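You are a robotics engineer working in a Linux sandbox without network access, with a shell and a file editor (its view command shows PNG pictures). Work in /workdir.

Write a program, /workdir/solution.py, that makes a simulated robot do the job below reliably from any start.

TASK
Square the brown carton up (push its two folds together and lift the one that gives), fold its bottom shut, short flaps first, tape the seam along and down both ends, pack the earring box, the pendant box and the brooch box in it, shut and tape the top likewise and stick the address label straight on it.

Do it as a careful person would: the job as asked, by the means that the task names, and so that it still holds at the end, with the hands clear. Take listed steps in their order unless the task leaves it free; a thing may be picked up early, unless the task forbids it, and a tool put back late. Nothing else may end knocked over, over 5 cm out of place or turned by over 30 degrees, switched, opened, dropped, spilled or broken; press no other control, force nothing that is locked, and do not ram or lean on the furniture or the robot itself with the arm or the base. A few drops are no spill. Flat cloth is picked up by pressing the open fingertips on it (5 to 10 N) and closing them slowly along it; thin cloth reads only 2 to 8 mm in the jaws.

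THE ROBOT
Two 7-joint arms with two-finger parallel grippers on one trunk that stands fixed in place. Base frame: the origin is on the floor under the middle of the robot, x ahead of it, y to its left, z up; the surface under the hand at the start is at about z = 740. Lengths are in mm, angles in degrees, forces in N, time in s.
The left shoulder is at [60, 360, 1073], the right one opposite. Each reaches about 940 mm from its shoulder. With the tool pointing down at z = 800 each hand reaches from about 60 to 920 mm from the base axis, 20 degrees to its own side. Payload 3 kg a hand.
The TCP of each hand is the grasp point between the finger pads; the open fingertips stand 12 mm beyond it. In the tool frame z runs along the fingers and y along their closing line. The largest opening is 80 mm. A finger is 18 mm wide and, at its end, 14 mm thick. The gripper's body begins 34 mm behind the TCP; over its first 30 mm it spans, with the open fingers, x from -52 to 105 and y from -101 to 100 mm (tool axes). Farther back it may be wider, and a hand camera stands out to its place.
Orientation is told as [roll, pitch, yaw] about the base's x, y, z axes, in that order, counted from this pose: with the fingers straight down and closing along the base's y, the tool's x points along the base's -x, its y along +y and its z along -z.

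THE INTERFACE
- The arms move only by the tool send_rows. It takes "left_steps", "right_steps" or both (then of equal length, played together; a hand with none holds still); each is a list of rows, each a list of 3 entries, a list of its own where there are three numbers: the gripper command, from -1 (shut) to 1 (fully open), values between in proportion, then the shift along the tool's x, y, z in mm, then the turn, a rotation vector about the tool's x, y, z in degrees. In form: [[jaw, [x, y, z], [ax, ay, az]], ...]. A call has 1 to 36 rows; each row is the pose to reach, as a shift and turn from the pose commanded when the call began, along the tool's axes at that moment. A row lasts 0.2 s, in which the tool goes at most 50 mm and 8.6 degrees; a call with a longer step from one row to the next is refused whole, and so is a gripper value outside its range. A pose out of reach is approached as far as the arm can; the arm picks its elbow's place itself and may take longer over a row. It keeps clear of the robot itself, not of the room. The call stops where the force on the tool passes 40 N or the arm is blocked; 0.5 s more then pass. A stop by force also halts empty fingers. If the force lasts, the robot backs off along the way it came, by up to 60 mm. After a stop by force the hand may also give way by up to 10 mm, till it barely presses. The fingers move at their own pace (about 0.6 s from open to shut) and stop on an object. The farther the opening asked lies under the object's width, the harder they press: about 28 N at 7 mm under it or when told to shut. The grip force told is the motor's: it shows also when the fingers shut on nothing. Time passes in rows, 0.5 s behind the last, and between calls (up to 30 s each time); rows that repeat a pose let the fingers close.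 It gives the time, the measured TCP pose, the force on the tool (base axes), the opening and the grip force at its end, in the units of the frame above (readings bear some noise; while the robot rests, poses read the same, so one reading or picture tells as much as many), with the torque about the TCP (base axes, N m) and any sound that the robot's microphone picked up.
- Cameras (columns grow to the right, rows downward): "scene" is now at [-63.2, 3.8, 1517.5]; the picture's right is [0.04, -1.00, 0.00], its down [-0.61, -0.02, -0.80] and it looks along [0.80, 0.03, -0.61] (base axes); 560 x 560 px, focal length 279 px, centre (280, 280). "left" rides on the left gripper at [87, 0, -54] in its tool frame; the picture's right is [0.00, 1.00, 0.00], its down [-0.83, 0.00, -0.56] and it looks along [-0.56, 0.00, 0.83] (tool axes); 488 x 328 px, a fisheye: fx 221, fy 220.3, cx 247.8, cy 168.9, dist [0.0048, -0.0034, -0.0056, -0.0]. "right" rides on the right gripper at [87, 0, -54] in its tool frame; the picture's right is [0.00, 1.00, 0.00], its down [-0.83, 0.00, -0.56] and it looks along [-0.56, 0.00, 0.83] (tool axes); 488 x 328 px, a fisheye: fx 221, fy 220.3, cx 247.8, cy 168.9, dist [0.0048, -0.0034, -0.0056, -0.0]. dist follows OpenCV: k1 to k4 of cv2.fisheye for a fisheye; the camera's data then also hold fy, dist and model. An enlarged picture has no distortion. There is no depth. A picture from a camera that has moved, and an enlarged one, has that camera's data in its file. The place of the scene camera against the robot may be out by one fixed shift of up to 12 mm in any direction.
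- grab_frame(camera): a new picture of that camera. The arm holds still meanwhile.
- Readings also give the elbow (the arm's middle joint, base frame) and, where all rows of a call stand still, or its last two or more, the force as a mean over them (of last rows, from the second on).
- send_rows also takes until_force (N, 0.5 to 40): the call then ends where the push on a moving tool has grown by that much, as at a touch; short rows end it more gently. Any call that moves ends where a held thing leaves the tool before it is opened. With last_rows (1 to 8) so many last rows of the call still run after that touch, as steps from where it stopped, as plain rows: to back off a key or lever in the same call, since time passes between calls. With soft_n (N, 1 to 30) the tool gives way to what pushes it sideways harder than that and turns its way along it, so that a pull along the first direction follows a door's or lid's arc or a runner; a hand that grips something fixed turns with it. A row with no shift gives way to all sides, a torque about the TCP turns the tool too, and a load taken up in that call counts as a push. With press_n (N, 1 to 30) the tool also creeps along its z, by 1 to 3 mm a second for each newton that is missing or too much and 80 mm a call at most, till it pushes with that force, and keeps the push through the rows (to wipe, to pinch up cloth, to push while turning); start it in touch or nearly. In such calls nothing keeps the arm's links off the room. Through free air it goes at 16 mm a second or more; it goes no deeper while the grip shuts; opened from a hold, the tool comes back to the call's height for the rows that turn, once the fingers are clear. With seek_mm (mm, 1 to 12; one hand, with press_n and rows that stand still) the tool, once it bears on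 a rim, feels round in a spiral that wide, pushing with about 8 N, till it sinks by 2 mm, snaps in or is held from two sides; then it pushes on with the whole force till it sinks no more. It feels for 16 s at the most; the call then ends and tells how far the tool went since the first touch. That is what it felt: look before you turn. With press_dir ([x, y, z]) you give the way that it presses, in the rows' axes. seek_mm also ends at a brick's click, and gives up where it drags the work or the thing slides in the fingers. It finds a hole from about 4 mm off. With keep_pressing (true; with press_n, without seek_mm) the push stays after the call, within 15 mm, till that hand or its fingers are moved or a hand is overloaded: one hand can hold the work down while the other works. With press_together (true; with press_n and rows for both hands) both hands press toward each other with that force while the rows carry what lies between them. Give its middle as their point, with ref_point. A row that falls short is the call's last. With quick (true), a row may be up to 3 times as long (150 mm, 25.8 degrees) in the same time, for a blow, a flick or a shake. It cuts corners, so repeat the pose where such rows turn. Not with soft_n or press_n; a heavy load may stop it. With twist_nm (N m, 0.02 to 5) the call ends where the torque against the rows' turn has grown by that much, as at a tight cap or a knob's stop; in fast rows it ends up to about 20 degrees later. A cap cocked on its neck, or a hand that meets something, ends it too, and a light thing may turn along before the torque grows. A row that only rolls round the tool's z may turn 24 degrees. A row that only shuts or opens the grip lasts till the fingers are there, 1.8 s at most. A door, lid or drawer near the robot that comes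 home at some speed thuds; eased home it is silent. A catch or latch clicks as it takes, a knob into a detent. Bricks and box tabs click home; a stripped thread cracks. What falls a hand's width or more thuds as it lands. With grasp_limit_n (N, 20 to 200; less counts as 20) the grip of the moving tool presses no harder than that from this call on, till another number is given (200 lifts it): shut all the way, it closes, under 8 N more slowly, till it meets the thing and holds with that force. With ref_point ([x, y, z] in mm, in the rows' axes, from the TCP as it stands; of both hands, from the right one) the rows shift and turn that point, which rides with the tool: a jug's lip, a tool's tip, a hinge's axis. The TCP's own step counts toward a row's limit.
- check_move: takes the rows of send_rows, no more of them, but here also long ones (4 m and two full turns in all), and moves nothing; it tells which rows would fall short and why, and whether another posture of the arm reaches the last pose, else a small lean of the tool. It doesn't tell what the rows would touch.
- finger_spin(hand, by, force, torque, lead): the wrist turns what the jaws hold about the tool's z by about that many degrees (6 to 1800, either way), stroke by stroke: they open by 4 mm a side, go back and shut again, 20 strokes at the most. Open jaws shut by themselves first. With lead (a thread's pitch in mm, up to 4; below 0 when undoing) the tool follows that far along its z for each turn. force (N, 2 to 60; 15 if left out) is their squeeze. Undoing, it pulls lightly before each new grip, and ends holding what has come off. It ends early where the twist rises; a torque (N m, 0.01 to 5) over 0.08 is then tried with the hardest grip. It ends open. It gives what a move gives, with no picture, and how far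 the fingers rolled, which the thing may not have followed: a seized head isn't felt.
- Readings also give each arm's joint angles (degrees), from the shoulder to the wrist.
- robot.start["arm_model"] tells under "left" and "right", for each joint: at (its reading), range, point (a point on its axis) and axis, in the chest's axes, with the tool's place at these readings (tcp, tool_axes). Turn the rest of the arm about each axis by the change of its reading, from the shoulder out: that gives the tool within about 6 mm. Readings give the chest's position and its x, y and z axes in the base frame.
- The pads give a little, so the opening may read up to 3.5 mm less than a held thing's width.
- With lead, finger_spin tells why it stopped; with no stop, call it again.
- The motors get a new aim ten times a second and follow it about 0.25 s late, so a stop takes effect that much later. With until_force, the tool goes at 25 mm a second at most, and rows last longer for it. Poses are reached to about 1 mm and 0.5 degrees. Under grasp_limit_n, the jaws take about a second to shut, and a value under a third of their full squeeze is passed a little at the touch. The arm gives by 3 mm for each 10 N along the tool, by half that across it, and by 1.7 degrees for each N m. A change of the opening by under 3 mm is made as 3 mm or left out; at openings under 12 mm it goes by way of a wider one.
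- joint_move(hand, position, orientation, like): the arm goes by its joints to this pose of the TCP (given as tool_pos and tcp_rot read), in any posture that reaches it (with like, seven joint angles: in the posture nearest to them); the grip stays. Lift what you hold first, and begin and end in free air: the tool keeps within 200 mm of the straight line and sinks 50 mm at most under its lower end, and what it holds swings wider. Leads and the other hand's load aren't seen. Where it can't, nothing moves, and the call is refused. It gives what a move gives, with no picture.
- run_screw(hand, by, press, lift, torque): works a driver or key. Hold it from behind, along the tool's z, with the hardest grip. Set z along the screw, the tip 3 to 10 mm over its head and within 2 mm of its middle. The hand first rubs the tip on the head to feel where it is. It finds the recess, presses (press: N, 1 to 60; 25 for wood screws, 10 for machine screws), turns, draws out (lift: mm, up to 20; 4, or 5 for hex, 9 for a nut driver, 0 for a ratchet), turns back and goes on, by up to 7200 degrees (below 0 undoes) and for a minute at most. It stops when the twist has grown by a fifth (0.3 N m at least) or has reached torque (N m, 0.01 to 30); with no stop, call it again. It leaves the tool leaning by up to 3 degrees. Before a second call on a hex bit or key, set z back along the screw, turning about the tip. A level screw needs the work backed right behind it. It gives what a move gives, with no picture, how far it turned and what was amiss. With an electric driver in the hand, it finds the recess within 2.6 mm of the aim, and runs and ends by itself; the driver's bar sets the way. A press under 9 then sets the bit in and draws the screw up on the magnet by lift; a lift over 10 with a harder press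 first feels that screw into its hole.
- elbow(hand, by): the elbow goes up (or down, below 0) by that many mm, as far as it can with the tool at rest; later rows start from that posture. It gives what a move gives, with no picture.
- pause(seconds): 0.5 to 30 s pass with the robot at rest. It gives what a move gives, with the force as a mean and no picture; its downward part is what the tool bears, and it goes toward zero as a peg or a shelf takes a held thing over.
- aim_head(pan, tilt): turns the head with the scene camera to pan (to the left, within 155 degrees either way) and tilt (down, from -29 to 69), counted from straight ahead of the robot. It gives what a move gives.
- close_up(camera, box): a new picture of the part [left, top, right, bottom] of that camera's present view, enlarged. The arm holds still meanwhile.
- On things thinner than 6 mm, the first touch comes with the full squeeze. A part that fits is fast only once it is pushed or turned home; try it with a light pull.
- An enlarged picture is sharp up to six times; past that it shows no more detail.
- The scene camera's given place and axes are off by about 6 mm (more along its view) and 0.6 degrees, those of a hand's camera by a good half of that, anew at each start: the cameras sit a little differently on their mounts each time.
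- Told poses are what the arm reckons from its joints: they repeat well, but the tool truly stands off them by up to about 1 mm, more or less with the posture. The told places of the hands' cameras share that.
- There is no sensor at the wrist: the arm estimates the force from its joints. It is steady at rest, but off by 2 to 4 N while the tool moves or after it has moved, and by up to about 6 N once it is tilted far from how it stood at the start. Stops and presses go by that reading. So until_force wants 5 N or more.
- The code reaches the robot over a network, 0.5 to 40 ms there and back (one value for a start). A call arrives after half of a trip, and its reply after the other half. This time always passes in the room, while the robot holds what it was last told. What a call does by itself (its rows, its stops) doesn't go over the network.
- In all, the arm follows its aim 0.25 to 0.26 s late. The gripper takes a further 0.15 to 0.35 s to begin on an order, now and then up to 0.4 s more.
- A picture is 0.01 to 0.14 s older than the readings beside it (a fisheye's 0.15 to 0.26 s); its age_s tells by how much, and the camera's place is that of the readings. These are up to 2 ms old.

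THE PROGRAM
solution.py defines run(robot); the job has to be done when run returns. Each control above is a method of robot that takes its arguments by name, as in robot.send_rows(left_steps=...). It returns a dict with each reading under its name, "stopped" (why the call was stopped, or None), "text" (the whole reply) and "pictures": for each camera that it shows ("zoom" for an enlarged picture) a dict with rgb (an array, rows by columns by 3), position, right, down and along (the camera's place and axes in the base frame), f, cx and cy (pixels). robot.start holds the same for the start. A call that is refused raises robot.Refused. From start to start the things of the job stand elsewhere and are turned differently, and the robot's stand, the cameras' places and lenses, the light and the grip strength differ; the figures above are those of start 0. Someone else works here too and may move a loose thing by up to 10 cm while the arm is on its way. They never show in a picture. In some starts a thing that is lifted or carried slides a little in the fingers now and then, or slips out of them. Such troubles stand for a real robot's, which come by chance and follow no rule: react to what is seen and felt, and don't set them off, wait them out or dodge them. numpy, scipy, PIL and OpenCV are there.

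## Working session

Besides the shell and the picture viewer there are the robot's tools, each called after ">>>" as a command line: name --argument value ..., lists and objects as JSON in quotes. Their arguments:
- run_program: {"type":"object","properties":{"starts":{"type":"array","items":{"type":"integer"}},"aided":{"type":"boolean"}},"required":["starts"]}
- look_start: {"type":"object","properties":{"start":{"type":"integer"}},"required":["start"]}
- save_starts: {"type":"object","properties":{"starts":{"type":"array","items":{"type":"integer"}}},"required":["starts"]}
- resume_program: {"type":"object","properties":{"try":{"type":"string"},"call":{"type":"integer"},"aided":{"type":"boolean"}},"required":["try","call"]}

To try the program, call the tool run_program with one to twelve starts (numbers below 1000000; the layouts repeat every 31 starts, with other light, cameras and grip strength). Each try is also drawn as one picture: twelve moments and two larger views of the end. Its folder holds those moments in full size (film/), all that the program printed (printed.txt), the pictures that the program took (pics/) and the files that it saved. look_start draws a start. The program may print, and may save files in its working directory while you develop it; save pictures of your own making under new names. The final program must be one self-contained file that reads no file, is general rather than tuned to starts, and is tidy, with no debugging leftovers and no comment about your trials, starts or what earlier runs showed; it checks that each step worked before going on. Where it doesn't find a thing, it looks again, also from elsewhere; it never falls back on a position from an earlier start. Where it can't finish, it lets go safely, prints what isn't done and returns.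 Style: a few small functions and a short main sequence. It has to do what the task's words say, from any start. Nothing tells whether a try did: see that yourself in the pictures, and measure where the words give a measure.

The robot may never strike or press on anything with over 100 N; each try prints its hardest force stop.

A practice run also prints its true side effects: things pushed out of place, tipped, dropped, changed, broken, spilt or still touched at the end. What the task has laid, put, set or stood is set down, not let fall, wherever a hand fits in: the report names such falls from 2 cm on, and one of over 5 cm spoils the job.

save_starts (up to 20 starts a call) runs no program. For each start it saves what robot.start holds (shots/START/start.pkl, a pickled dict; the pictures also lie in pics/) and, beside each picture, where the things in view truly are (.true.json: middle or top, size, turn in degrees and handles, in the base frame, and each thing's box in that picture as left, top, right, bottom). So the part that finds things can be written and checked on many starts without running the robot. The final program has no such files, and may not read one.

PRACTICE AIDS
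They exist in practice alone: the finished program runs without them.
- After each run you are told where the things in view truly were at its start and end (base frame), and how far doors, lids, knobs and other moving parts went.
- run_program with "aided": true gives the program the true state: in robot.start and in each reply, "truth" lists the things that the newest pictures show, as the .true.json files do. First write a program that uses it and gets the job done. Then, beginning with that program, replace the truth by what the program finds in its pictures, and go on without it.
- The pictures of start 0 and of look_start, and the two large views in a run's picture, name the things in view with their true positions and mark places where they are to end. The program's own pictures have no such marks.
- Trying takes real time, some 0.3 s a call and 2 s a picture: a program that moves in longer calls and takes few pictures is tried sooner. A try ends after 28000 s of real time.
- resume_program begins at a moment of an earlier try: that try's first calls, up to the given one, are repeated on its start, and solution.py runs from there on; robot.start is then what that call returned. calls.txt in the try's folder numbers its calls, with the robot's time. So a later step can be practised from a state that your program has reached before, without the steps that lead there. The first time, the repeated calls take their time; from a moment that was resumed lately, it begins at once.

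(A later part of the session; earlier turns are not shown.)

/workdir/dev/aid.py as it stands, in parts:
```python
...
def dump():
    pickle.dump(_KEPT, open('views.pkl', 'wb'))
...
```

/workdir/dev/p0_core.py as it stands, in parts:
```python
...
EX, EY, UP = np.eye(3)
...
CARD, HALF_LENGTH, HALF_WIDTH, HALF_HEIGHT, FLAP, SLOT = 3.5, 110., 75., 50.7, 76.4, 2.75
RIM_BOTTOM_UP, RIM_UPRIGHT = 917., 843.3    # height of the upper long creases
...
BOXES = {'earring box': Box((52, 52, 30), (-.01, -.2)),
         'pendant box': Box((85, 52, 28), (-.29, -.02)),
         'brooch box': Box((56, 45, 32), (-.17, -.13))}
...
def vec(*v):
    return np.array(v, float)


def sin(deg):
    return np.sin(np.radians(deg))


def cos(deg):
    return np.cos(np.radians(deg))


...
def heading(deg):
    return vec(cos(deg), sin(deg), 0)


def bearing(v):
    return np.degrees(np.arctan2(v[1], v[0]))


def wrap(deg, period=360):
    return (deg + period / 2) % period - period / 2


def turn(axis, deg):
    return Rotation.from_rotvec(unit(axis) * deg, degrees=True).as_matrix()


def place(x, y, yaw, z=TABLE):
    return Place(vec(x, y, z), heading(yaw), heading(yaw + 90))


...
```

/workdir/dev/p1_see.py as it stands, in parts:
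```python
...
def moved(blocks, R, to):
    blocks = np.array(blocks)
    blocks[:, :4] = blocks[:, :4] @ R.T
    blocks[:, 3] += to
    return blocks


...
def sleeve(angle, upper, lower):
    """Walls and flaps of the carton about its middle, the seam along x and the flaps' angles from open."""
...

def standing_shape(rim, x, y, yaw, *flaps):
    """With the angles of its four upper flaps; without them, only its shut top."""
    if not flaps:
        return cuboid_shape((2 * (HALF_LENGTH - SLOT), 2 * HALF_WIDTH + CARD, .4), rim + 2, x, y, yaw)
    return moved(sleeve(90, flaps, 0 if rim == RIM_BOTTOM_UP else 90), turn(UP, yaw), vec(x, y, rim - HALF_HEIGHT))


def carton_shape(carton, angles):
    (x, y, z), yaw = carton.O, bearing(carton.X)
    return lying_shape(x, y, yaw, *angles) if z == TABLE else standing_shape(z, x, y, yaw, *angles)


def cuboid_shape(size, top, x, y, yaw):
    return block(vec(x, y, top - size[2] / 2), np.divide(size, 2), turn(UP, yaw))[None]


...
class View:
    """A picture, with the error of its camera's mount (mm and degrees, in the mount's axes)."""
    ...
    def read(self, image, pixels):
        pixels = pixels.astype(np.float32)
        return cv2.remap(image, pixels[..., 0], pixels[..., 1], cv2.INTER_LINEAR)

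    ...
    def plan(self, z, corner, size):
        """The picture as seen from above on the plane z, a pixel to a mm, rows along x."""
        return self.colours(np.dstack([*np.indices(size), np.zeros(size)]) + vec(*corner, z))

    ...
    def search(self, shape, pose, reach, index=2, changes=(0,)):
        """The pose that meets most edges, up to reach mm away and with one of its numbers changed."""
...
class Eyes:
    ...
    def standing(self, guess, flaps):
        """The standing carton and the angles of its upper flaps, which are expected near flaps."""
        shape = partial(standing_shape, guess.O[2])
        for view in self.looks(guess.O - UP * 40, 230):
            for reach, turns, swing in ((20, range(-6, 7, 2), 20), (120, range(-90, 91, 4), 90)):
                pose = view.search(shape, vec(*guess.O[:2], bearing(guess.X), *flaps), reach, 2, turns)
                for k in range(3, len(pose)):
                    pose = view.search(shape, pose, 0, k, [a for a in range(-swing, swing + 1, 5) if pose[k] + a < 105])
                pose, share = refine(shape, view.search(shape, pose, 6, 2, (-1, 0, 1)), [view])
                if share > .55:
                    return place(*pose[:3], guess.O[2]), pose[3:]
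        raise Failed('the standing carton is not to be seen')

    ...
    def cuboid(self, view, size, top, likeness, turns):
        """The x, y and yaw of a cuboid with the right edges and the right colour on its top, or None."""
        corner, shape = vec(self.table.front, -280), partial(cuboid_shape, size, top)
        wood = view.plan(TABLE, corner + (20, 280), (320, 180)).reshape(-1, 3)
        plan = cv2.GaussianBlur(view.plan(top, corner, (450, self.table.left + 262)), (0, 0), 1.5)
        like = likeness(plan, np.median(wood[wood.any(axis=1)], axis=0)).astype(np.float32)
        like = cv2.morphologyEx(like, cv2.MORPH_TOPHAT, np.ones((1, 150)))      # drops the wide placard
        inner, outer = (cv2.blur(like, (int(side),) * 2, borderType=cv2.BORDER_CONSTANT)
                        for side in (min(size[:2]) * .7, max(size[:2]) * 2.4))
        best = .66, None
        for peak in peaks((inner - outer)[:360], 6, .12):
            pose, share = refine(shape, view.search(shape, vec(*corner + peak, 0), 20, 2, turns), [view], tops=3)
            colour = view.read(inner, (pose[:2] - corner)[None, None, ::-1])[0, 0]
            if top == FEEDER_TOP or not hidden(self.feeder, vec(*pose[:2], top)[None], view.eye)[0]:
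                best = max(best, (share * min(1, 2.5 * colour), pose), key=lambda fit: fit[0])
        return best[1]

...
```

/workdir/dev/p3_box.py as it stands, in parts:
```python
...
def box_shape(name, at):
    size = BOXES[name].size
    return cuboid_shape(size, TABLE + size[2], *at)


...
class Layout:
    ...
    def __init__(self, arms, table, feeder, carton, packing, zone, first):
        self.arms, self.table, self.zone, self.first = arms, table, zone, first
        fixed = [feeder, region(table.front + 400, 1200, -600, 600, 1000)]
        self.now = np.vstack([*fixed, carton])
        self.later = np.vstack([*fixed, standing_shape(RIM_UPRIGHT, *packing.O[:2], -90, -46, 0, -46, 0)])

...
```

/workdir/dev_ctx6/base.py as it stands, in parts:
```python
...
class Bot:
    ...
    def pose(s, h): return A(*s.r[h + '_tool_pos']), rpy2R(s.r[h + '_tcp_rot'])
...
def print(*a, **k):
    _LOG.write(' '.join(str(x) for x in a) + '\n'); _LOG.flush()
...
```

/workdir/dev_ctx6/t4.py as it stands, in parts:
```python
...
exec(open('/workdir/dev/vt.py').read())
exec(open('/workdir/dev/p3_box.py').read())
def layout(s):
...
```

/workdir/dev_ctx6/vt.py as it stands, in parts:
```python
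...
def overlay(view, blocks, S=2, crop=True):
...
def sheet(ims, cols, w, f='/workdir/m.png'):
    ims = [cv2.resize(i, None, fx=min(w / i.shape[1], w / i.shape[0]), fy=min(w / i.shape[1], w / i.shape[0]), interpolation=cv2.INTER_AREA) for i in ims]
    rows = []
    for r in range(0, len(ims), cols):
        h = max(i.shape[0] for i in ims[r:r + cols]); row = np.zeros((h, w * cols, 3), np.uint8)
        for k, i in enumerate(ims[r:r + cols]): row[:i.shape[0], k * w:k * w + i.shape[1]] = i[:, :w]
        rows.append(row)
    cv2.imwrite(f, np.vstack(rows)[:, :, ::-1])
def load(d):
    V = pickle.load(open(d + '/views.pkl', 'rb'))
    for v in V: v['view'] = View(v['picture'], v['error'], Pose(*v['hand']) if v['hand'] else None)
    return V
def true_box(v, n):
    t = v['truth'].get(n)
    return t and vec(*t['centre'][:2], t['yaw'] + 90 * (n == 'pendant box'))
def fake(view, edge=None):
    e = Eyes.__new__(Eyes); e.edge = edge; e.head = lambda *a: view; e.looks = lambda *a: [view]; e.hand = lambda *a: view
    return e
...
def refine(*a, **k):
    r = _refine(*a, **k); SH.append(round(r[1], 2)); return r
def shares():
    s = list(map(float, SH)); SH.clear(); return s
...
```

```bash
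cd /workdir && grep -A22 "put_label_on" runs/060_start45/log.txt | cut -c1-130,215-330 | sed 's/bro:.*//' | head -40; tail -12 runs/060_start45/calls.txt | tr '\n' ';'; echo; python3 brief.py runs/060_start37 | cut -c1-200 | tail -12; for s in 71 80 59 60 43 46 36 47; do python3 brief.py runs/060_start$s | grep -vE "^ plan|^#[0-9]+ [a-z_]+( #|$| 1)|calibrated|table|^end|^$|The carton" | sed 's/ lF\[.*STOP/ STOP/; s/ lF\[.*//' | cut -c1-170; done
```

```text
== #414 put_label_on t=994 16:56:23
   see #415 address label NONE 0.34 None
   see #416 s address label [825 146 -16] 0.84,0.66,0.52,0.66,0.84,0.84 err [-2.2  1.3  0.7]
#417 take_label:6 lF[4 0 1]w33 rF[0 0 -1]w80 Bt=90 Ft=90 Lt=90 Lw=88 Rt=90 
#418 take_label:7 lF[2 0 2]w33 rF[0 0 -1]w80 Bt=90 Ft=90 Lt=90 Lw=88 Rt=90 
#419 take_label:8 lF[10 -3 7]w0 rF[0 0 -1]w80 Bt=90 Ft=90 Lt=90 Lw=88 Rt=90 
#420 grip:5 lF[8 -3 8]w0 rF[0 0 -1]w80 Bt=90 Ft=90 Lt=90 Lw=88 Rt=90 
#421 take_label:10 lF[3 0 0]w0 rF[0 0 -1]w80 Bt=90 Ft=90 Lt=90 Lw=88 Rt=90 
#423 lay_label:8 lF[3 0 -1]w0 rF[1 1 0]w0 Bt=90 Ft=90 Lt=90 Lw=88 Rt=90 
#424 lay_label:9 lF[2 -1 1]w0 rF[-8 0 18]w0 Bt=90 Ft=90 Lt=90 Lw=88 Rt=90 
#425 lay_label:10 lF[3 0 4]w0 rF[-6 1 18]w0 Bt=90 Ft=90 Lt=90 Lw=88 Rt=90 
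#426 lay_label:12 lF[2 0 -2]w14 rF[-6 1 18]w0 Bt=90 Ft=90 Lt=90 Lw=88 Rt=90 
#427 lay_label:13 lF[3 -1 1]w14 rF[-4 1 17]w0 Bt=90 Ft=90 Lt=90 Lw=88 Rt=90 
#428 lay_label:14 lF[3 1 0]w14 rF[-1 0 -1]w0 Bt=90 Ft=90 Lt=90 Lw=88 Rt=90 
TROUBLE the controller broke the call off; the robot may have moved lF[3 1 0]w14 rF[-1 0 -1]w0 Bt=90 Ft=90 Lt=90 Lw=88 Rt=90 
#430 grip:5 lF[1 1 1]w26 rF[1 1 0]w80 Bt=90 Ft=90 Lt=90 Rt=90 
#431 let_go:6 lF[3 0 1]w26 rF[1 1 0]w80 Bt=90 Ft=90 Lt=90 Rt=90 
#432 grip:5 lF[3 0 1]w26 rF[1 1 0]w80 Bt=90 Ft=90 Lt=90 Rt=90 
#433 let_go:6 lF[3 0 1]w26 rF[0 0 -2]w80 Ft=90 Rt=90 
TROUBLE the controller broke the call off; the robot may have moved lF[3 0 1]w26 rF[0 0 -2]w80 Ft=90 Rt=90 
#435 grip:5 lF[0 2 0]w38 rF[1 0 0]w80 Ft=90 
#436 let_go:6 lF[1 -1 0]w38 rF[1 0 1]w80 Ft=90 
#437 grip:5 lF[1 -1 0]w38 rF[1 0 1]w80 Ft=90 
428 1035.1 s send_rows;429 1042.7 s close_up;430 1044.6 s send_rows;431 1046.6 s send_rows;432 1047.9 s send_rows;433 1049.8 s send_rows;434 1056.9 s close_up;435 1058.7 s send_rows;436 1060.6 s send_rows;437 1061.9 s send_rows;438 1063.8 s send_rows;439 1066.3 s send_rows;
 plan [0, 5, 2] pull pen r3/35 [790 -90 98]; carr pen r2/0 [575 199 90]; carr bro l0/45 [725 209 90];
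 plan [0, 3, 2] carr pen r2/0 [575 199 90]; carr bro l0/45 [725 209 90];
#57 put_down:2 lF[1 1 -1]w80 rF[-1 0 0]w50 Lw=2 bro:730,-254,742/-99/0 ear:653,165,755/-102/0 pen:787,-89,754/-163/0 bro:732,80,756/-1/0 add:840,35,815/-90/0 STOP stopped in row 4 (right hand): the he
TROUBLE a move was stopped: stopped in row 4 (right hand): the held thing left the tool; the commanded pose is now the measured one lF[1 1 -1]w80 rF[-1 0 0]w50 Lw=2 bro:730,-254,742/-99/0 ear:653,165,
 plan [0, 3, 2] carr pen r2/0 [575 199 90]; carr bro l0/45 [725 209 90];
 see #84 pendant box NONE 0.54,0.50,0.50,0.52,0.63,0.65 None
 see #88 pendant box NONE 0.60,0.38,0.42,0.53,0.46,0.61 None
 see #92 pendant box NONE 0.48,0.41,0.42,0.50,0.46,0.49 None
TROUBLE not to be seen: pendant box lF[0 1 0]w80 rF[0 -1 0]w80 bro:730,-254,742/-99/0 ear:653,165,755/-102/0 pen:575,200,754/-180/0 bro:732,80,756/-1/0 add:840,35,815/-90/0 red:749,-621,769/10/0
end 16:40:20 16:40:20
Stopped because not to be seen: pendant box. Not done: square the carton up, fold the bottom shut, tape the bottom, pack the boxes, fold the top shut, tape the top, stick the label on

##### runs/060_start71
TROUBLE no tape comes off the roll
#254 put_down:2 HEARD snap
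TROUBLE no tape comes off the roll
#282 put_down:2 HEARD snap
#316 tape_seam:21 HEARD snap
 tape 62
 see #328 s standing [605 -169 -4] 0.65 err [-9.8 1.3 -0.3]
#464 tape_seam:19 HEARD rip, rip snap, rip
#465 tape_seam:21 HEARD snap
 tape 70
 see #477 s standing [637 -177 -6] 0.57 err [-1. 0.8 0. ]
 see #478 address label NONE 0.37 None
 see #493 s standing [630 -175 -8] 0.57 err [-8.4 3. -1.7]
#494 press_label end 17:00:54 17:00:54
##### runs/060_start80
#184 tape_seam:21 HEARD snap
 tape 62
 see #196 s standing [633 -173 -7] 0.56 err [-1.6 3.4 -0.2]
#239 pack:8 STOP stopped in row 5 (left hand): the held thing left the tool; the commanded pose is now th
TROUBLE a move was stopped: stopped in row 5 (left hand): the held thing left the tool; the commanded pose is now the measured one
 see #270 l pendant box [674 160 0] 0.93 err [-3.6 -0.1 0.1]
 see #288 l brooch box [765 160 0] 1.00 err [-3.9 0.1 -0.1]
#352 tape_seam:19 HEARD rip, rip snap, rip
#353 tape_seam:21 HEARD snap
 tape 70
 see #366 address label NONE 0.29 None
#382 press_label end 16:56:45 16:56:45
##### runs/060_start59
#190 tape_seam:21 HEARD snap
 tape 60
 see #240 earring box NONE 0.30 the earring box is no longer where it was
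TROUBLE the earring box is no longer where it was
#342 tape_seam:7 HEARD rip, snap, rip
#343 tape_seam:9 HEARD snap, rip, rip
#352 tape_seam:19 HEARD rip, rip, rip snap, rip
#353 tape_seam:21 HEARD snap
 tape 70
 see #381 address label NONE 0.26 None
#397 press_label end 16:56:39 16:56:39
##### runs/060_start60
 see #23 s address label [861 220 9] 0.96,0.96,0.62,0.96,0.38,0.41 err [4.1 -1.6 -0.7]
 see #26 r red tape gun [735 -494 -5] err [-3.8 -5. 3. ]
#1599 break_creases:17 STOP stopped in row 5 (right hand): the force on the tool passed its limit
TROUBLE a move was stopped: stopped in row 5 (right hand): the force on the tool passed its limit at 40 N (the readings are from after the stop); the commanded pose is no
#1609 break_creases:17 STOP stopped in row 5 (right hand): the force on the tool passed its limi
TROUBLE a move was stopped: stopped in row 5 (right hand): the force on the tool passed its limit at 40 N (the readings are from after the stop); the commanded pose is no
#1619 break_creases:17 STOP stopped in row 5 (right hand): the force on the tool passed its limit
TROUBLE a move was stopped: stopped in row 5 (right hand): the force on the tool passed its limit at 40 N (the readings are from after the stop); the commanded pose is no
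#1668 put_down:2 STOP stopped in row 5 (left hand): the held thing left the tool; the commanded pose is now the measur
TROUBLE a move was stopped: stopped in row 5 (left hand): the held thing left the tool; the commanded pose is now the measured one
 see #1693 s pendant box [742 361 -1] 0.90,0.90,0.90,0.67,0.77,0.65 err [3.9 -0.2 -0.5]
#1752 tape_seam:21 HEARD snap
 tape 60
 see #1768 r standing [635 -141 -6] 0.52,0.52,0.72 err [-3.9 -0.9 -0.5]
 see #1769 s pendant box [742 361 0] 0.91,0.91,0.90,0.79,0.67,0.61 err [3.9 -0.1 -0.5]
 see #1793 s pendant box [742 361 -1] 0.91,0.90,0.90,0.91,0.67,0.65 err [3.9 -0.2 -0.5]
 see #1802 s pendant box [742 361 179] 0.90,0.90,0.73,0.90,0.91,0.73 err [3.9 -0.2 -0.5]
 see #1819 s pendant box [742 361 -1] 0.91,0.90,0.77,0.90,0.91,0.57 err [4. -0.2 -0.6]
#1895 tape_seam:7 HEARD rip, snap, rip, snap, rip
#1896 tape_seam:9 HEARD snap, rip, rip
#1905 tape_seam:19 HEARD rip, rip, rip snap, rip
#1906 tape_seam:21 HEARD snap
 tape 70
 see #1919 address label NONE 0.31 None
 see #1920 s address label [861 220 9] 0.96,0.96,0.63,0.96,0.43,0.71 err [4.1 -1.6 -0.7]
#1935 press_label end 17:18:31 17:18:31
##### runs/060_start43
 see #25 r red tape gun [809 -515 -7] err [-6.4 1.7 3.3]
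 see #31 s earring box [788 292 78] 0.88,0.52,0.29,0.43,0.35,0.56 err [3.8 0.2 -1. ]
 see #44 s earring box [788 292 168] 0.88,0.50,0.29,0.44,0.56,0.88 err [3.9 0.2 -0.9]
 see #61 s earring box [788 292 78] 0.90,0.51,0.29,0.42,0.38,0.55 err [3.9 0.2 -0.9]
 see #61 s pendant box [649 313 0] 0.92,0.92,0.92,0.74,0.75,0.50 err [4.4 1. -1. ]
 see #76 s earring box [788 292 78] 0.85,0.56,0.29,0.28 err [3.9 0.2 -0.7]
 see #76 s pendant box [649 313 0] 0.90,0.90,0.90,0.76,0.74,0.46 err [4.4 1. -1. ]
 see #83 s earring box [788 292 78] 0.85,0.57,0.29,0.42 err [3.9 0.2 -0.7]
 see #83 s pendant box [649 313 0] 0.90,0.90,0.90,0.75,0.74,0.46 err [4.4 0.9 -1. ]
 see #90 s earring box [788 292 78] 0.84,0.59,0.29,0.44 err [3.9 0.2 -0.6]
 see #90 s pendant box [649 313 0] 0.91,0.90,0.90,0.75,0.72,0.47 err [4.4 1. -1. ]
 see #90 s brooch box [719 252 0] 0.64,0.91,0.44,0.44,0.44,0.42 err [3.6 0.6 -0.1]
 see #120 s earring box [788 292 78] 0.85,0.57,0.29,0.42 err [3.9 0.1 -0.7]
 see #120 s pendant box [649 313 0] 0.90,0.90,0.90,0.74,0.72,0.47 err [4.4 1. -0.9]
 see #137 s standing [698 -131 -93 -1 87 -1 90] 0.70 err [2.5 -2.8 -2.7]
 see #145 s standing [682 -138 -16 5 86 -2 90] 0.66 err [-3.8 -3.3 -3.3]
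TROUBLE no tape comes off the roll
#174 put_down:2 HEARD snap
 see #184 r red tape gun [809 -511 2] err [-7.5 0.5 3.1]
TROUBLE no tape comes off the roll
#236 tape_seam:21 HEARD snap
 tape 60
 see #248 s standing [663 -128 -14] 0.62 err [-9.5 2.9 -0.1]
 see #249 s earring box [788 292 78] 0.85,0.55,0.29,0.44 err [3.9 0.2 -0.7]
 see #249 s pendant box [649 313 0] 0.89,0.89,0.90,0.74,0.74,0.46 err [4.4 1. -1. ]
 see #273 s earring box [788 292 78] 0.86,0.52,0.29,0.43 err [3.9 0.1 -0.7]
 see #273 s pendant box [649 313 0] 0.88,0.88,0.88,0.75,0.72,0.44 err [4.4 1. -1. ]
 see #273 s brooch box [719 252 0] 0.52,0.91,0.45,0.43,0.91,0.59 err [3.6 0.6 -0.2]
 see #282 earring box NONE 0.33,0.50,0.44,0.45,0.52,0.37 None
 see #282 pendant box NONE 0.39,0.51,0.46,0.51,0.44,0.48 None
 see #282 brooch box NONE 0.53,0.43,0.65,0.21,0.27,0.25 None
 see #286 pendant box NONE 0.56,0.38,0.29,0.54,0.34,0.45 None
 see #286 l brooch box [715 250 1] 0.75,0.45,0.60,0.42,0.62,0.56 err [0.3 -1.4 1.1]
 see #307 pendant box NONE 0.52,0.49,0.44,0.51,0.72,0.88 None
 see #307 brooch box NONE 0.35,0.23,0.40,0.91,0.45,0.56 None
#324 lower_in:9 STOP stopped in row 6 (left hand): the force on the tool changed by as much as was
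 see #329 brooch box NONE 0.63,0.40,0.40,0.52,0.48,0.59 None
TROUBLE the long flaps spring back
#408 tape_seam:7 HEARD rip, snap, rip
#409 tape_seam:9 HEARD snap, rip, rip
#418 tape_seam:19 HEARD rip, rip snap, rip
#419 tape_seam:21 HEARD snap
 tape 70
 see #432 address label NONE 0.38 None
#449 press_label end 16:59:48 16:59:48
##### runs/060_start46
#187 tape_seam:21 HEARD snap
 tape 62
TROUBLE no tape comes off the roll
#333 put_down:2 HEARD snap
TROUBLE no tape comes off the roll
#361 put_down:2 HEARD snap
TROUBLE no tape comes off the roll
#389 put_down:2 HEARD snap
#412 tape_seam:7 HEARD rip, snap, rip
#413 tape_seam:9 HEARD snap, rip
#423 tape_seam:21 HEARD snap, rip, snap
 tape 70
 see #450 address label NONE 0.52 None
#466 press_label end 17:00:11 17:00:11
##### runs/060_start36
#192 tape_seam:21 HEARD snap
 tape 60
 see #208 r standing [631 -176 -5] 0.54,0.54,0.67 err [-5.7 1. -0. ]
#347 tape_seam:19 HEARD rip, rip snap, rip
#348 tape_seam:21 HEARD snap
 tape 70
 see #361 address label NONE 0.45 None
#377 press_label end 16:57:04 16:57:04
##### runs/060_start47
#178 tape_seam:21 HEARD snap
 tape 60
 see #190 s standing [626 -178 -4] 0.62 err [-6.5 2.1 0.6]
 see #207 s standing [622 -176 -7 1 -3 2 3] 0.59 err [-2.1 1.1 -0.6]
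 see #246 l pendant box [660 160 0] 0.92 err [-1.8 -3.6 0.2]
#316 tape_seam:7 HEARD rip, snap, rip
#317 tape_seam:9 HEARD snap, rip, rip
#326 tape_seam:19 HEARD rip, rip, rip snap, rip
#327 tape_seam:21 HEARD snap
 tape 70
 see #340 address label NONE 0.33 None
#356 press_label end 16:56:11 16:56:11
```

```bash
cd /workdir
for s in 63 71 43 46 80 59 47 36; do echo == $s; grep -E "gun \[|hold_long_flaps|tape_seam:(6|7|9|11) |see.*standing" runs/060_start$s/log.txt | awk '/gun \[/{g=$0} /standing/{st=$0} /hold_long_flaps:8/{print g; print st} /tape_seam:(6|7|9) /{print}' | sed -E 's/(ear|pen|add):[^ ]* ?//g; s/ (bro:[^ ]*) bro:[^ ]*/ \1/; s/[BFLR][btw]=[-0-9]* //g; s/  +/ /g' | head -5 | cut -c1-150; done
```

```text
== 63
 see #166 r red tape gun [ 761 -486 9] err [-5.9 -3.3 0.1]
 see #172 s standing [ 684 -123 -15 45 88 43 88] 0.80 err [-3.5 0.2 -0.8]
#175 tape_seam:6 lF[-1 0 15]w30 rF[4 -1 -3]w22 bro:706,-50,866/165/90 red:888,-175,999/161/91 
#176 tape_seam:7 lF[-2 0 15]w30 rF[8 -2 -4]w22 bro:706,-50,866/165/90 red:872,-172,999/162/90 HEARD rip 
#177 tape_seam:9 lF[-2 0 15]w30 rF[5 -2 -3]w22 bro:706,-50,866/165/90 red:873,-172,1043/162/90 
== 71
 see #238 r red tape gun [ 795 -551 -5] err [-6.2 -1.8 -0.5]
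 see #244 s standing [ 631 -178 -7 44 88 44 88] 0.86 err [-2.8 0.9 -0.3]
#247 tape_seam:6 lF[-3 -2 16]w31 rF[-1 -2 -6]w22 bro:643,-103,866/173/90 red:840,-205,998/170/90 
#248 tape_seam:7 lF[-3 0 16]w31 rF[6 -2 -7]w22 bro:643,-103,866/173/90 red:823,-204,999/171/90 HEARD rip 
#249 tape_seam:9 lF[-3 -1 16]w31 rF[3 -3 -8]w22 bro:642,-103,866/173/90 red:824,-204,1043/170/90 
== 43
 see #158 r red tape gun [ 809 -513 -1] err [-6.5 -1.4 -0.6]
 see #164 s standing [ 683 -138 -16 44 87 43 89] 0.87 err [ 0.7 0. -0.2]
#167 tape_seam:6 lF[-2 2 12]w30 rF[0 0 -3]w22 bro:703,-65,866/164/90 red:886,-197,998/160/91 
#168 tape_seam:7 lF[-2 3 12]w30 rF[5 0 -4]w22 bro:702,-65,866/164/90 red:868,-192,998/161/90 HEARD rip 
#169 tape_seam:9 lF[-2 3 12]w30 rF[4 0 -4]w22 bro:702,-65,866/164/90 red:869,-192,1042/161/90 
== 46
 see #166 r red tape gun [ 779 -568 8] err [-4.9 -2.1 -0.7]
 see #172 s standing [ 682 -139 -14 44 88 44 87] 0.80 err [-2.2 0.3 -0.5]
#175 tape_seam:6 lF[1 -1 15]w30 rF[-2 1 -6]w22 bro:703,-65,866/166/90 red:886,-195,999/157/91 
#176 tape_seam:7 lF[0 2 15]w30 rF[2 1 -6]w22 bro:703,-65,867/166/90 red:870,-191,1000/156/91 HEARD rip 
#177 tape_seam:9 lF[-3 2 16]w30 rF[0 2 -8]w22 bro:703,-65,866/166/90 red:870,-191,1045/157/91 HEARD rip 
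== 80
 see #163 r red tape gun [ 748 -677 1] err [-5.9 0.4 1.1]
 see #169 s standing [ 634 -175 -7 44 88 43 89] 0.86 err [-0.5 0.9 -0.4]
#172 tape_seam:6 lF[-1 0 13]w30 rF[0 -2 -6]w22 bro:644,-101,866/173/90 red:844,-202,1000/170/90 
#173 tape_seam:7 lF[-1 1 13]w30 rF[5 -1 -6]w22 bro:644,-101,866/173/90 red:826,-201,1001/170/90 HEARD rip 
#174 tape_seam:9 lF[-2 1 13]w30 rF[2 -3 -5]w22 bro:644,-101,866/173/90 red:827,-202,1044/171/90 HEARD rip, rip 
== 59
 see #169 r red tape gun [ 773 -549 -5] err [-4.6 -0.1 0. ]
 see #175 s standing [ 633 -175 -5 45 88 43 89] 0.84 err [-1.3 0.3 0.5]
#178 tape_seam:6 lF[-2 -1 14]w29 rF[0 -3 -6]w22 bro:642,-100,866/175/90 red:842,-196,999/176/90 
#179 tape_seam:7 lF[-3 0 15]w29 rF[8 -4 -7]w22 bro:642,-100,866/175/90 red:826,-196,1000/176/90 HEARD rip 
#180 tape_seam:9 lF[-3 0 15]w29 rF[5 -2 -9]w22 bro:642,-100,867/175/90 red:826,-195,1043/177/90 HEARD rip, rip 
== 47
 see #157 r red tape gun [ 795 -686 3] err [-5.9 0.3 0.9]
 see #163 s standing [ 628 -180 -5 45 88 42 88] 0.86 err [-4.5 0.4 -0.2]
#166 tape_seam:6 lF[-2 1 14]w31 rF[1 -2 -3]w22 bro:639,-104,866/175/90 red:838,-200,999/173/90 
#167 tape_seam:7 lF[-2 2 14]w31 rF[8 -2 -3]w22 bro:639,-104,866/175/90 red:822,-200,1000/172/90 HEARD rip 
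#168 tape_seam:9 lF[-3 1 14]w31 rF[6 -1 -3]w22 bro:639,-104,867/175/90 red:822,-200,1043/173/90 HEARD rip, rip 
== 36
 see #171 r red tape gun [ 745 -673 10] err [-4.3 -2. 0.1]
 see #177 s standing [ 633 -177 -6 44 89 43 88] 0.80 err [-2.3 -0.2 0.2]
#180 tape_seam:6 lF[0 0 15]w30 rF[-1 1 -7]w22 bro:643,-101,866/174/90 red:842,-197,1000/172/90 
#181 tape_seam:7 lF[-1 1 15]w30 rF[6 0 -6]w22 bro:643,-101,867/174/90 red:826,-197,1002/171/90 HEARD rip 
#182 tape_seam:9 lF[-2 1 15]w30 rF[4 -1 -8]w22 bro:643,-101,867/174/90 red:826,-197,1045/172/90 HEARD rip, rip 
```

```bash
cd /workdir && python3 - <<'E'
exec(open('/workdir/dev/vt.py').read())
ims=[]
for r,ns in (('47',(189,207,339)),('46',(198,216,449)),('71',(327,345,476))):
    V=load('runs/060_start'+r); S=[v for v in V if v['camera']=='scene' and any(t[0]=='standing' for t in v['told'])]
    for n in ns:
        v=min(S,key=lambda v:abs(v['n']-n)); i=v['picture']['rgb']; h=i.shape[0]; ims.append(i[int(h*.18):int(h*.92),int(h*.13):int(h*.87)])
sheet(ims,3,400)
E
```

```text
(no output)
```

View /workdir/m.png

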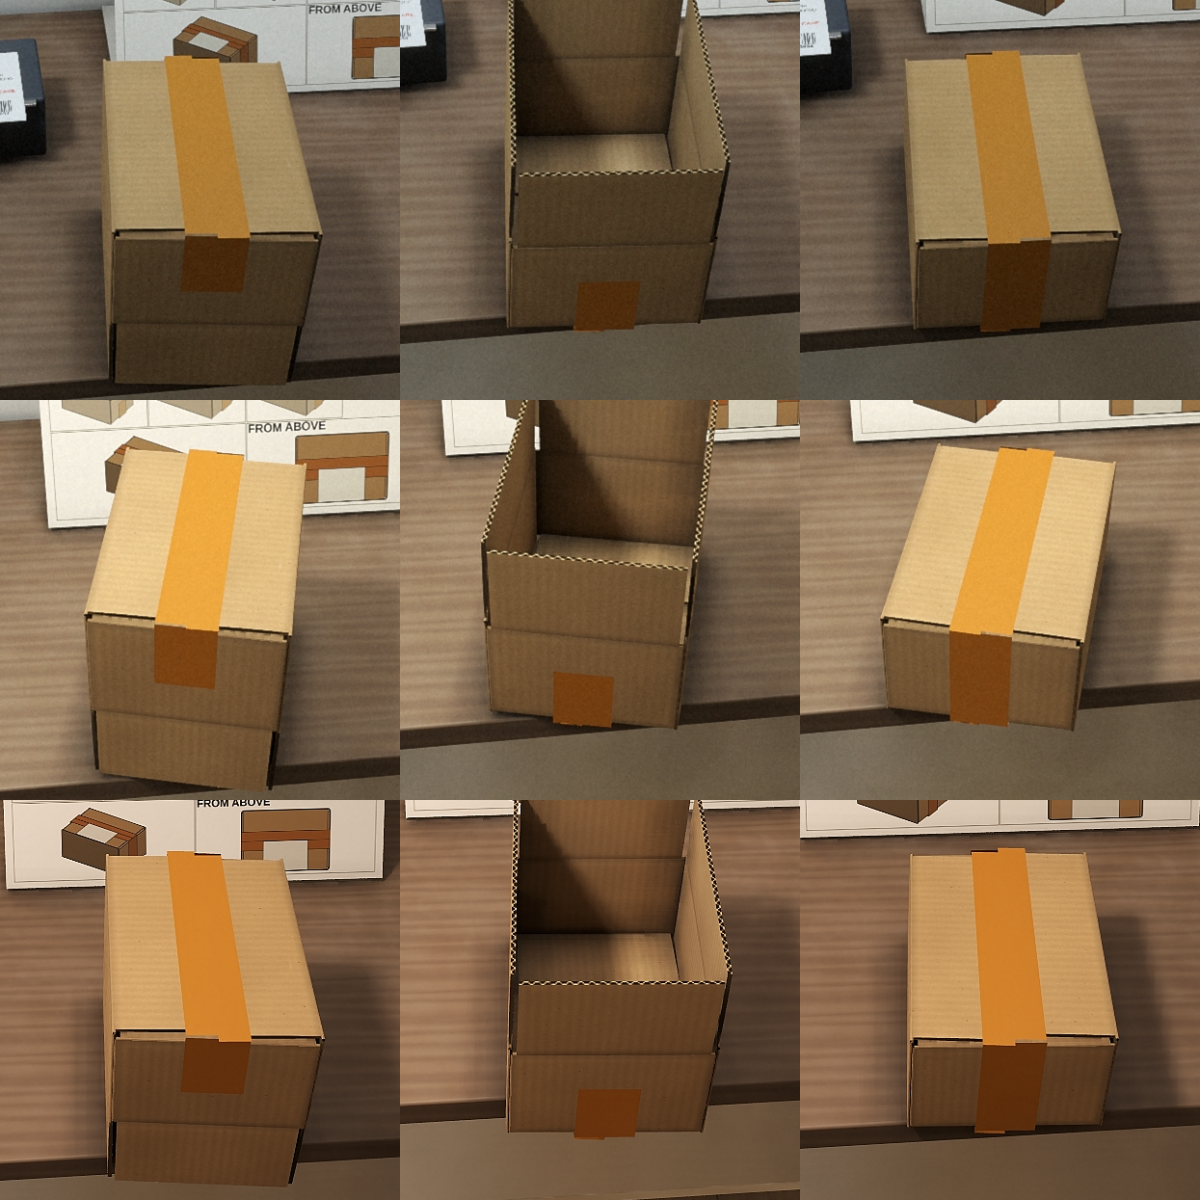

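```bash
cd /workdir && grep table runs/060_start37/log.txt; python3 - <<'E'
exec(open('/workdir/dev/vt.py').read())
V=load('runs/060_start37'); ims=[]
for v in V:
    if v['n'] in (84,88,92):
        b=box_shape('pendant box',true_box(v,'pendant box') if true_box(v,'pendant box') is not None else vec(575,200,-90)); ims.append(overlay(v['view'],b,3)); 
        p,s=refine(partial(cuboid_shape,BOXES['pendant box'].size,768),vec(575,200,-90),[v['view']],tops=3); print(p,s)
        ims.append(v['view'].plan(768,vec(520,-280),(450,530)).astype(np.uint8))
sheet(ims,4,300)
E
```

```text
   table Table(front=535, left=259) [ 625. -176.  740.]
[576.5 199.7 -90.2] 0.9379310344827586
```

View /workdir/m.png

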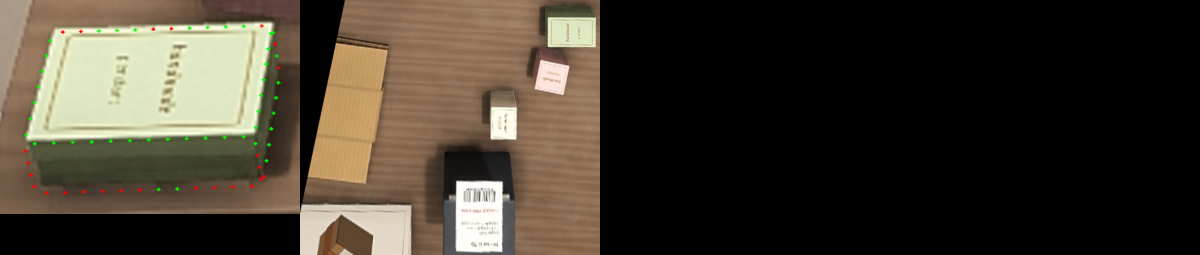

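```bash
cd /workdir && python3 - <<'E'
exec(open('/workdir/dev/vt.py').read())
ims=[]
for r,n in (('71',328),('43',248),('71',493),('47',190),('85',2325),('36',204)):
    V=load('runs/060_start'+r); S=[v for v in V if v['camera']=='scene' and any(t[0]=='standing' for t in v['told'])]
    v=min(S,key=lambda v:abs(v['n']-n)); t=[t for t in v['told'] if t[0]=='standing'][0]
    print(r,v['n'],t[1],t[2],v['truth']['brown carton']['centre'],v['truth']['brown carton']['yaw'],[ (k[13:],x['now']) for k,x in v['truth'].items() if 'wall' in k])
    ims.append(overlay(v['view'],standing_shape(t[3],*t[1]),2))
sheet(ims,3,400)
E
```

```text
71 328 [ 604.9 -169.3   -4.3] 0.65 [620.0, -94.0, 866.0] 176.0 [('back wall', 92.6), ('right wall', 87.4), ('left wall', 87.4)]
43 248 [ 662.9 -127.6  -14.1] 0.62 [691.0, -56.0, 866.0] 166.0 [('back wall', 92.6), ('right wall', 87.4)]
71 493 [ 629.6 -174.7   -7.7] 0.57 [630.0, -254.0, 792.0] 174.0 [('right wall', 87.5)]
47 190 [ 625.8 -178.3   -4.4] 0.62 [639.0, -104.0, 866.0] 175.0 [('back wall', 92.0), ('right wall', 88.0), ('left wall', 88.0)]
85 2325 [ 678.4 -137.8  -14.8] 0.59 [700.0, -64.0, 866.0] 166.0 [('back wall', 91.6), ('right wall', 88.4)]
36 225 [ 629.5 -176.2   -6.3    3.1   -1.9    0.7    3.3] 0.67 [637.0, -100.0, 792.0] -7.0 [('back wall', 92.4), ('left wall', 87.6)]
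```

View /workdir/m.png

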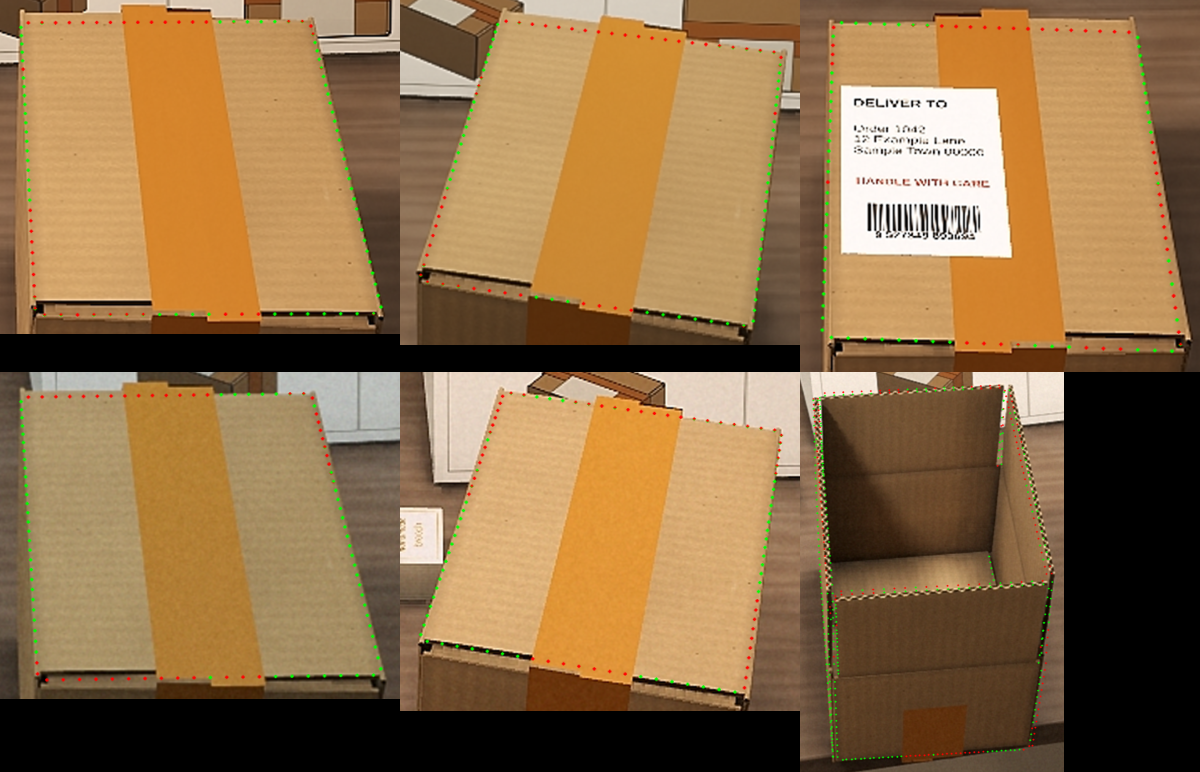

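```bash
cd /workdir && cat > dev/t14.py <<'E'
exec(open('/workdir/dev/vt.py').read())
C='/workdir/dev/shut.pkl'
if not os.path.exists(C):
    D=[]
    for r in sorted(glob.glob('runs/060*')):
        for v in pickle.load(open(r+'/views.pkl','rb')):
            t=[t for t in v['told'] if t[0]=='standing']
            if t and v['camera']=='scene' and 'brown carton' in v['truth']: v['run']=r[-2:]; D.append(v)
    pickle.dump(D,open(C,'wb'))
D=pickle.load(open(C,'rb'))
def true_pose(v,pose):
    T=v['truth']; t=T['brown carton']; c=vec(*t['centre'][:2]); a=[x['now'] for k,x in T.items() if 'left wall' in k or 'right wall' in k]+[180-x['now'] for k,x in T.items() if 'back wall' in k]
    a=a[0] if a else 88; n=heading(t['yaw']+90)[:2]
    return c+n*76.75*np.sign((pose[:2]-c)@n)+heading(t['yaw'])[:2]*75*cos(a), t['yaw'], a
def lid(rim,x,y,yaw): return standing_shape(rim,x,y,yaw)
def full(rim,x,y,yaw,sh=0):
    return moved(moved(sleeve(90+sh,[90]*4,0 if rim==RIM_BOTTOM_UP else 90),np.eye(3),vec(75*sin(sh),0,0)),turn(UP,yaw),vec(x,y,rim-HALF_HEIGHT))
def two(rim,x,y,yaw):
    return np.vstack([cuboid_shape((214.5,153.5,.4),rim+2,x,y,yaw),cuboid_shape((227,157,100),rim-2.2,x,y,yaw)])
def outer(rim,x,y,yaw): return cuboid_shape((227,157,100),rim,x,y,yaw)
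def plate(rim,x,y,yaw): return cuboid_shape((221,155,.4),rim,x,y,yaw)
if __name__=='__main__':
  for name,f,extra in (('lid',lid,[]),('full',full,[]),('fullsh',full,[0]),('two',two,[]),('outer',outer,[]),('plate',plate,[])):
    E=[]
    for v in D:
        t=[t for t in v['told'] if t[0]=='standing'][0]
        if len(t[1])>3: continue
        view=View(v['picture'],v['error']); shape=partial(f,t[3]); c,yaw,a=true_pose(v,t[1])
        g=vec(*c+(5,-4),t[1][2]+1,*extra)
        p=view.search(shape,g,20,2,range(-6,7,2)); p,s=refine(shape,view.search(shape,p,6,2,(-1,0,1)),[view])
        E.append([*(p[:2]-c),wrap(p[2]-yaw,180),s*100,*p[3:]])
    E=np.array(E); print(name,len(E),'mean',E.mean(0),'sd',E.std(0),'min',E.min(0),'max',E.max(0))
E
python3 dev/t14.py
```

```text
lid 41 mean [-1.5  0.8  0.  63.8] sd [2.1 1.1 0.8 5. ] min [-6.5 -0.9 -1.7 49. ] max [ 2.3  3.3  1.5 72.5]
full 41 mean [ 1.2  0.4  0.  73. ] sd [1.1 0.8 0.5 5.8] min [-1.6 -1.  -0.8 52.3] max [ 3.1  2.4  1.4 81.7]
fullsh 41 mean [ 0.4  0.6 -0.1 77.8  0.4] sd [1.  0.7 0.5 6.6 1.6] min [-1.2 -0.9 -0.8 52.8 -2.5] max [ 3.3  2.5  1.4 84.8  2.6]
two 41 mean [ 0.6  0.4 -0.  66.3] sd [1.6 1.1 0.4 7.2] min [-5.9 -1.  -0.8 45.3] max [ 2.2  4.5  1.  79.7]
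outer 41 mean [-0.6  0.9 -0.1 70.2] sd [1.3 0.9 0.5 8.7] min [-2.6 -0.6 -1.  38.6] max [ 3.1  3.8  0.9 82.4]
plate 41 mean [ 0.3  0.5 -0.1 73.9] sd [2.6 1.  0.4 6.7] min [-4.3 -1.2 -1.  55.2] max [ 4.7  3.1  0.8 85.8]
```

```bash
cd /workdir && python3 - <<'E'
def sub(f, a, b):
    s=open(f).read(); assert s.count(a)==1, (f,a); open(f,'w').write(s.replace(a,b))
f='dev/p1_see.py'
s=open(f).read(); a=s.index('def standing_shape'); b=s.index('def carton_shape')
s=s[:a]+'''def standing_shape(rim, x, y, yaw, skew, *flaps):
    """With how far it is out of square, and the angles of its four upper flaps unless they are shut."""
    blocks = sleeve(90 - skew, flaps or [90] * 4, 0 if rim == RIM_BOTTOM_UP else 90)
    return moved(blocks, turn(UP, yaw), vec(x, y, rim - HALF_HEIGHT) - heading(yaw) * HALF_WIDTH * sin(skew))


'''+s[b:]
open(f,'w').write(s)
sub(f,"standing_shape(z, x, y, yaw, *angles)","standing_shape(z, x, y, yaw, 0, *angles)")
sub(f,"vec(*guess.O[:2], bearing(guess.X), *flaps), reach, 2, turns)\n                for k in range(3, len(pose)):","vec(*guess.O[:2], bearing(guess.X), 0, *flaps), reach, 2, turns)\n                for k in range(4, len(pose)):")
sub(f,"return place(*pose[:3], guess.O[2]), pose[3:]","return place(*pose[:3], guess.O[2]), pose[4:]")
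sub(f,"        like = cv2.morphologyEx(like, cv2.MORPH_TOPHAT","        like[:, -1] = 0\n        like = cv2.morphologyEx(like, cv2.MORPH_TOPHAT")
sub('dev/p3_box.py',"-90, -46, 0, -46, 0)","-90, 0, -46, 0, -46, 0)")
s=open('dev/t5.py').read().replace("-90, -46, 0, -46, 0)","-90, 0, -46, 0, -46, 0)"); open('dev/t5.py','w').write(s)
E
cat > dev/t15.py <<'E'
__name__='x'
exec(open('/workdir/dev/t14.py').read())
E=[]; t0=time.time()
for v in D[::1]:
    t=[t for t in v['told'] if t[0]=='standing'][0]
    view=View(v['picture'],v['error']); c,yaw,a=true_pose(v,t[1]); fl=t[1][3:]
    nom=[min((-46,0,42,88),key=lambda q:abs(q-f)) for f in fl]
    try: P,f=fake(view).standing(place(*c+(5,-4),t[1][2]+1,t[3]),nom)
    except Failed: print('FAIL',v['run'],v['n'],t[1],t[2],shares()); continue
    sh=shares(); e=[*(P.O[:2]-c),wrap(bearing(P.X)-yaw,180),sh[-1]*100]; E.append(e)
    if max(map(abs,e[:2]))>4 or abs(e[2])>1.8 or sh[0]<.62 or len(f) and abs(f-fl).max()>8: print(v['run'],v['n'],np.array(e),f,fl,t[2],sh)
E=np.array(E); print(len(E),'mean',E.mean(0),'sd',E.std(0),'min',E.min(0),'max',E.max(0),time.time()-t0)
E
python3 dev/t15.py
```

```text
43 392 [-0.5  0.6 -0.4 85. ] [43.1 88.6 39.9 89.3] [ 42.  100.3  40.4  89. ] 0.85 [0.85]
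45 333 [-0.7 -0.4  0.5 83. ] [-47.5   2.7 -47.6   1.5] [-47.7   1.6 -28.    4.9] 0.67 [0.83]
45 351 [-0.7 -0.4  0.5 84. ] [-47.7   2.7 -47.3   1.6] [-47.8   1.3 -34.8   4.1] 0.77 [0.84]
46 232 [ 1.8  0.8 -0.7 84. ] [-44.6   2.  -49.3   0.8] [-45.3   0.3 -24.2  -0.2] 0.66 [0.84]
46 243 [ 1.6  0.7 -0.7 82. ] [-46.1   1.8 -48.8   0.9] [-44.5   0.5 -28.3   0.4] 0.60 [0.82]
47 144 [-0.5 -7.  -3.6 68. ] [ 4.5 88.6 -0.4 87.7] [-0.5 87.8  0.4 86.3] 0.69 [0.68]
47 223 [-1.  -0.1  0.7 83. ] [-47.2   2.2 -48.5   1.4] [-47.    0.1 -26.5   2.8] 0.61 [0.83]
47 234 [-1.2  0.3  0.7 80. ] [-47.1   2.2 -48.3  -0.1] [-46.9   0.  -27.    4.5] 0.62 [0.8]
59 219 [-0.3  1.4  0.1 61. ] [-1.9 -2.5  1.8  1. ] [-1.8 -2.5  1.8  2. ] 0.63 [0.61]
60 1811 [ 2.2 -0.6 -0.1 84. ] [-46.2   2.5 -46.3   4.1] [-46.1   2.  -26.3   4.4] 0.69 [0.84]
60 1818 [ 2.1 -1.  -0.1 87. ] [-46.3   2.5 -45.7   4.4] [-46.1   1.7 -26.7   5.2] 0.69 [0.87]
60 1829 [ 2.  -0.8 -0.1 87. ] [-46.3   2.6 -45.8   4.4] [-46.1   1.5 -26.7   5.6] 0.72 [0.87]
60 1836 [ 2.2 -0.9 -0.1 87. ] [-46.3   2.5 -45.7   4.4] [-46.1   1.7 -26.7   5.6] 0.70 [0.87]
60 1847 [ 2.1 -0.9 -0.  87. ] [-46.3   2.6 -45.9   4.3] [-46.1   1.5 -26.6   5.7] 0.70 [0.87]
60 1854 [ 2.  -1.1 -0.1 86. ] [-46.3   2.5 -45.6   4.4] [-46.1   1.6 -26.9   5.7] 0.70 [0.86]
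63 189 [ 0.3 -0.7  0.  79. ] [52.6 89.1 53.2 58.8] [54.  88.2 51.5 87.5] 0.72 [0.79]
63 201 [ 0.3 -0.7  0.  81. ] [52.6 89.1 53.2 59.4] [53.9 88.1 51.5 87.4] 0.73 [0.81]
63 286 [ 0.2 -0.  -0.2 78. ] [53.  89.2 53.3 56.8] [54.1 88.  51.4 87.6] 0.69 [0.78]
80 338 [ 2.1  1.9 -0.3 84. ] [40.5 87.4 39.  88.1] [39.9 86.8 39.  69.9] 0.81 [0.84]
85 2265 [-0.3 -4.6 -2.3 60. ] [ 1.6 89.7 -3.  87.7] [ 6.  89.5 -3.7 87.5] 0.66 [0.6]
FAIL 85 2397 [ 671.9 -150.3  -12.7] 0.65 [0.53, 0.51]
85 2439 [ 3.3  1.9  0.9 55. ] [] [] 0.60 [0.55]
239 mean [ 0.6  0.3 -0.2 82.6] sd [1.1 0.9 0.5 5.7] min [-3.4 -7.  -3.6 55. ] max [ 3.3  2.1  0.9 98. ] 352.65891194343567
```

```bash
cd /workdir && python3 - <<'E'
def sub(f, a, b):
    s=open(f).read(); assert s.count(a)==1, (f,a); open(f,'w').write(s.replace(a,b))
sub('dev/p1_see.py',"""                pose, share = refine(shape, view.search(shape, pose, 6, 2, (-1, 0, 1)), [view])
                if share > .55:""","""                fits = [refine(shape, view.search(shape, pose, 10, 2, [change]), [view]) for change in (-3, 0, 3)]
                pose, share = max(fits, key=lambda fit: fit[1])
                if share > .55:""")
s=open('dev/t15.py').read()
s=s.replace("    view=View(v","    if not (len(t[1])>3 and abs(t[1][3])<12): continue\n    view=View(v").replace("sh=shares(); e","sh=[max(shares()[-3:])]; e")
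open('dev/t16.py','w').write(s)
E
python3 dev/t16.py
```

```text
42 mean [ 1.2  0.2 -0.1 78.2] sd [1.3 0.7 0.5 4.6] min [-3.4 -1.3 -1.1 69. ] max [ 3.3  1.8  0.9 85. ] 92.29418849945068
```

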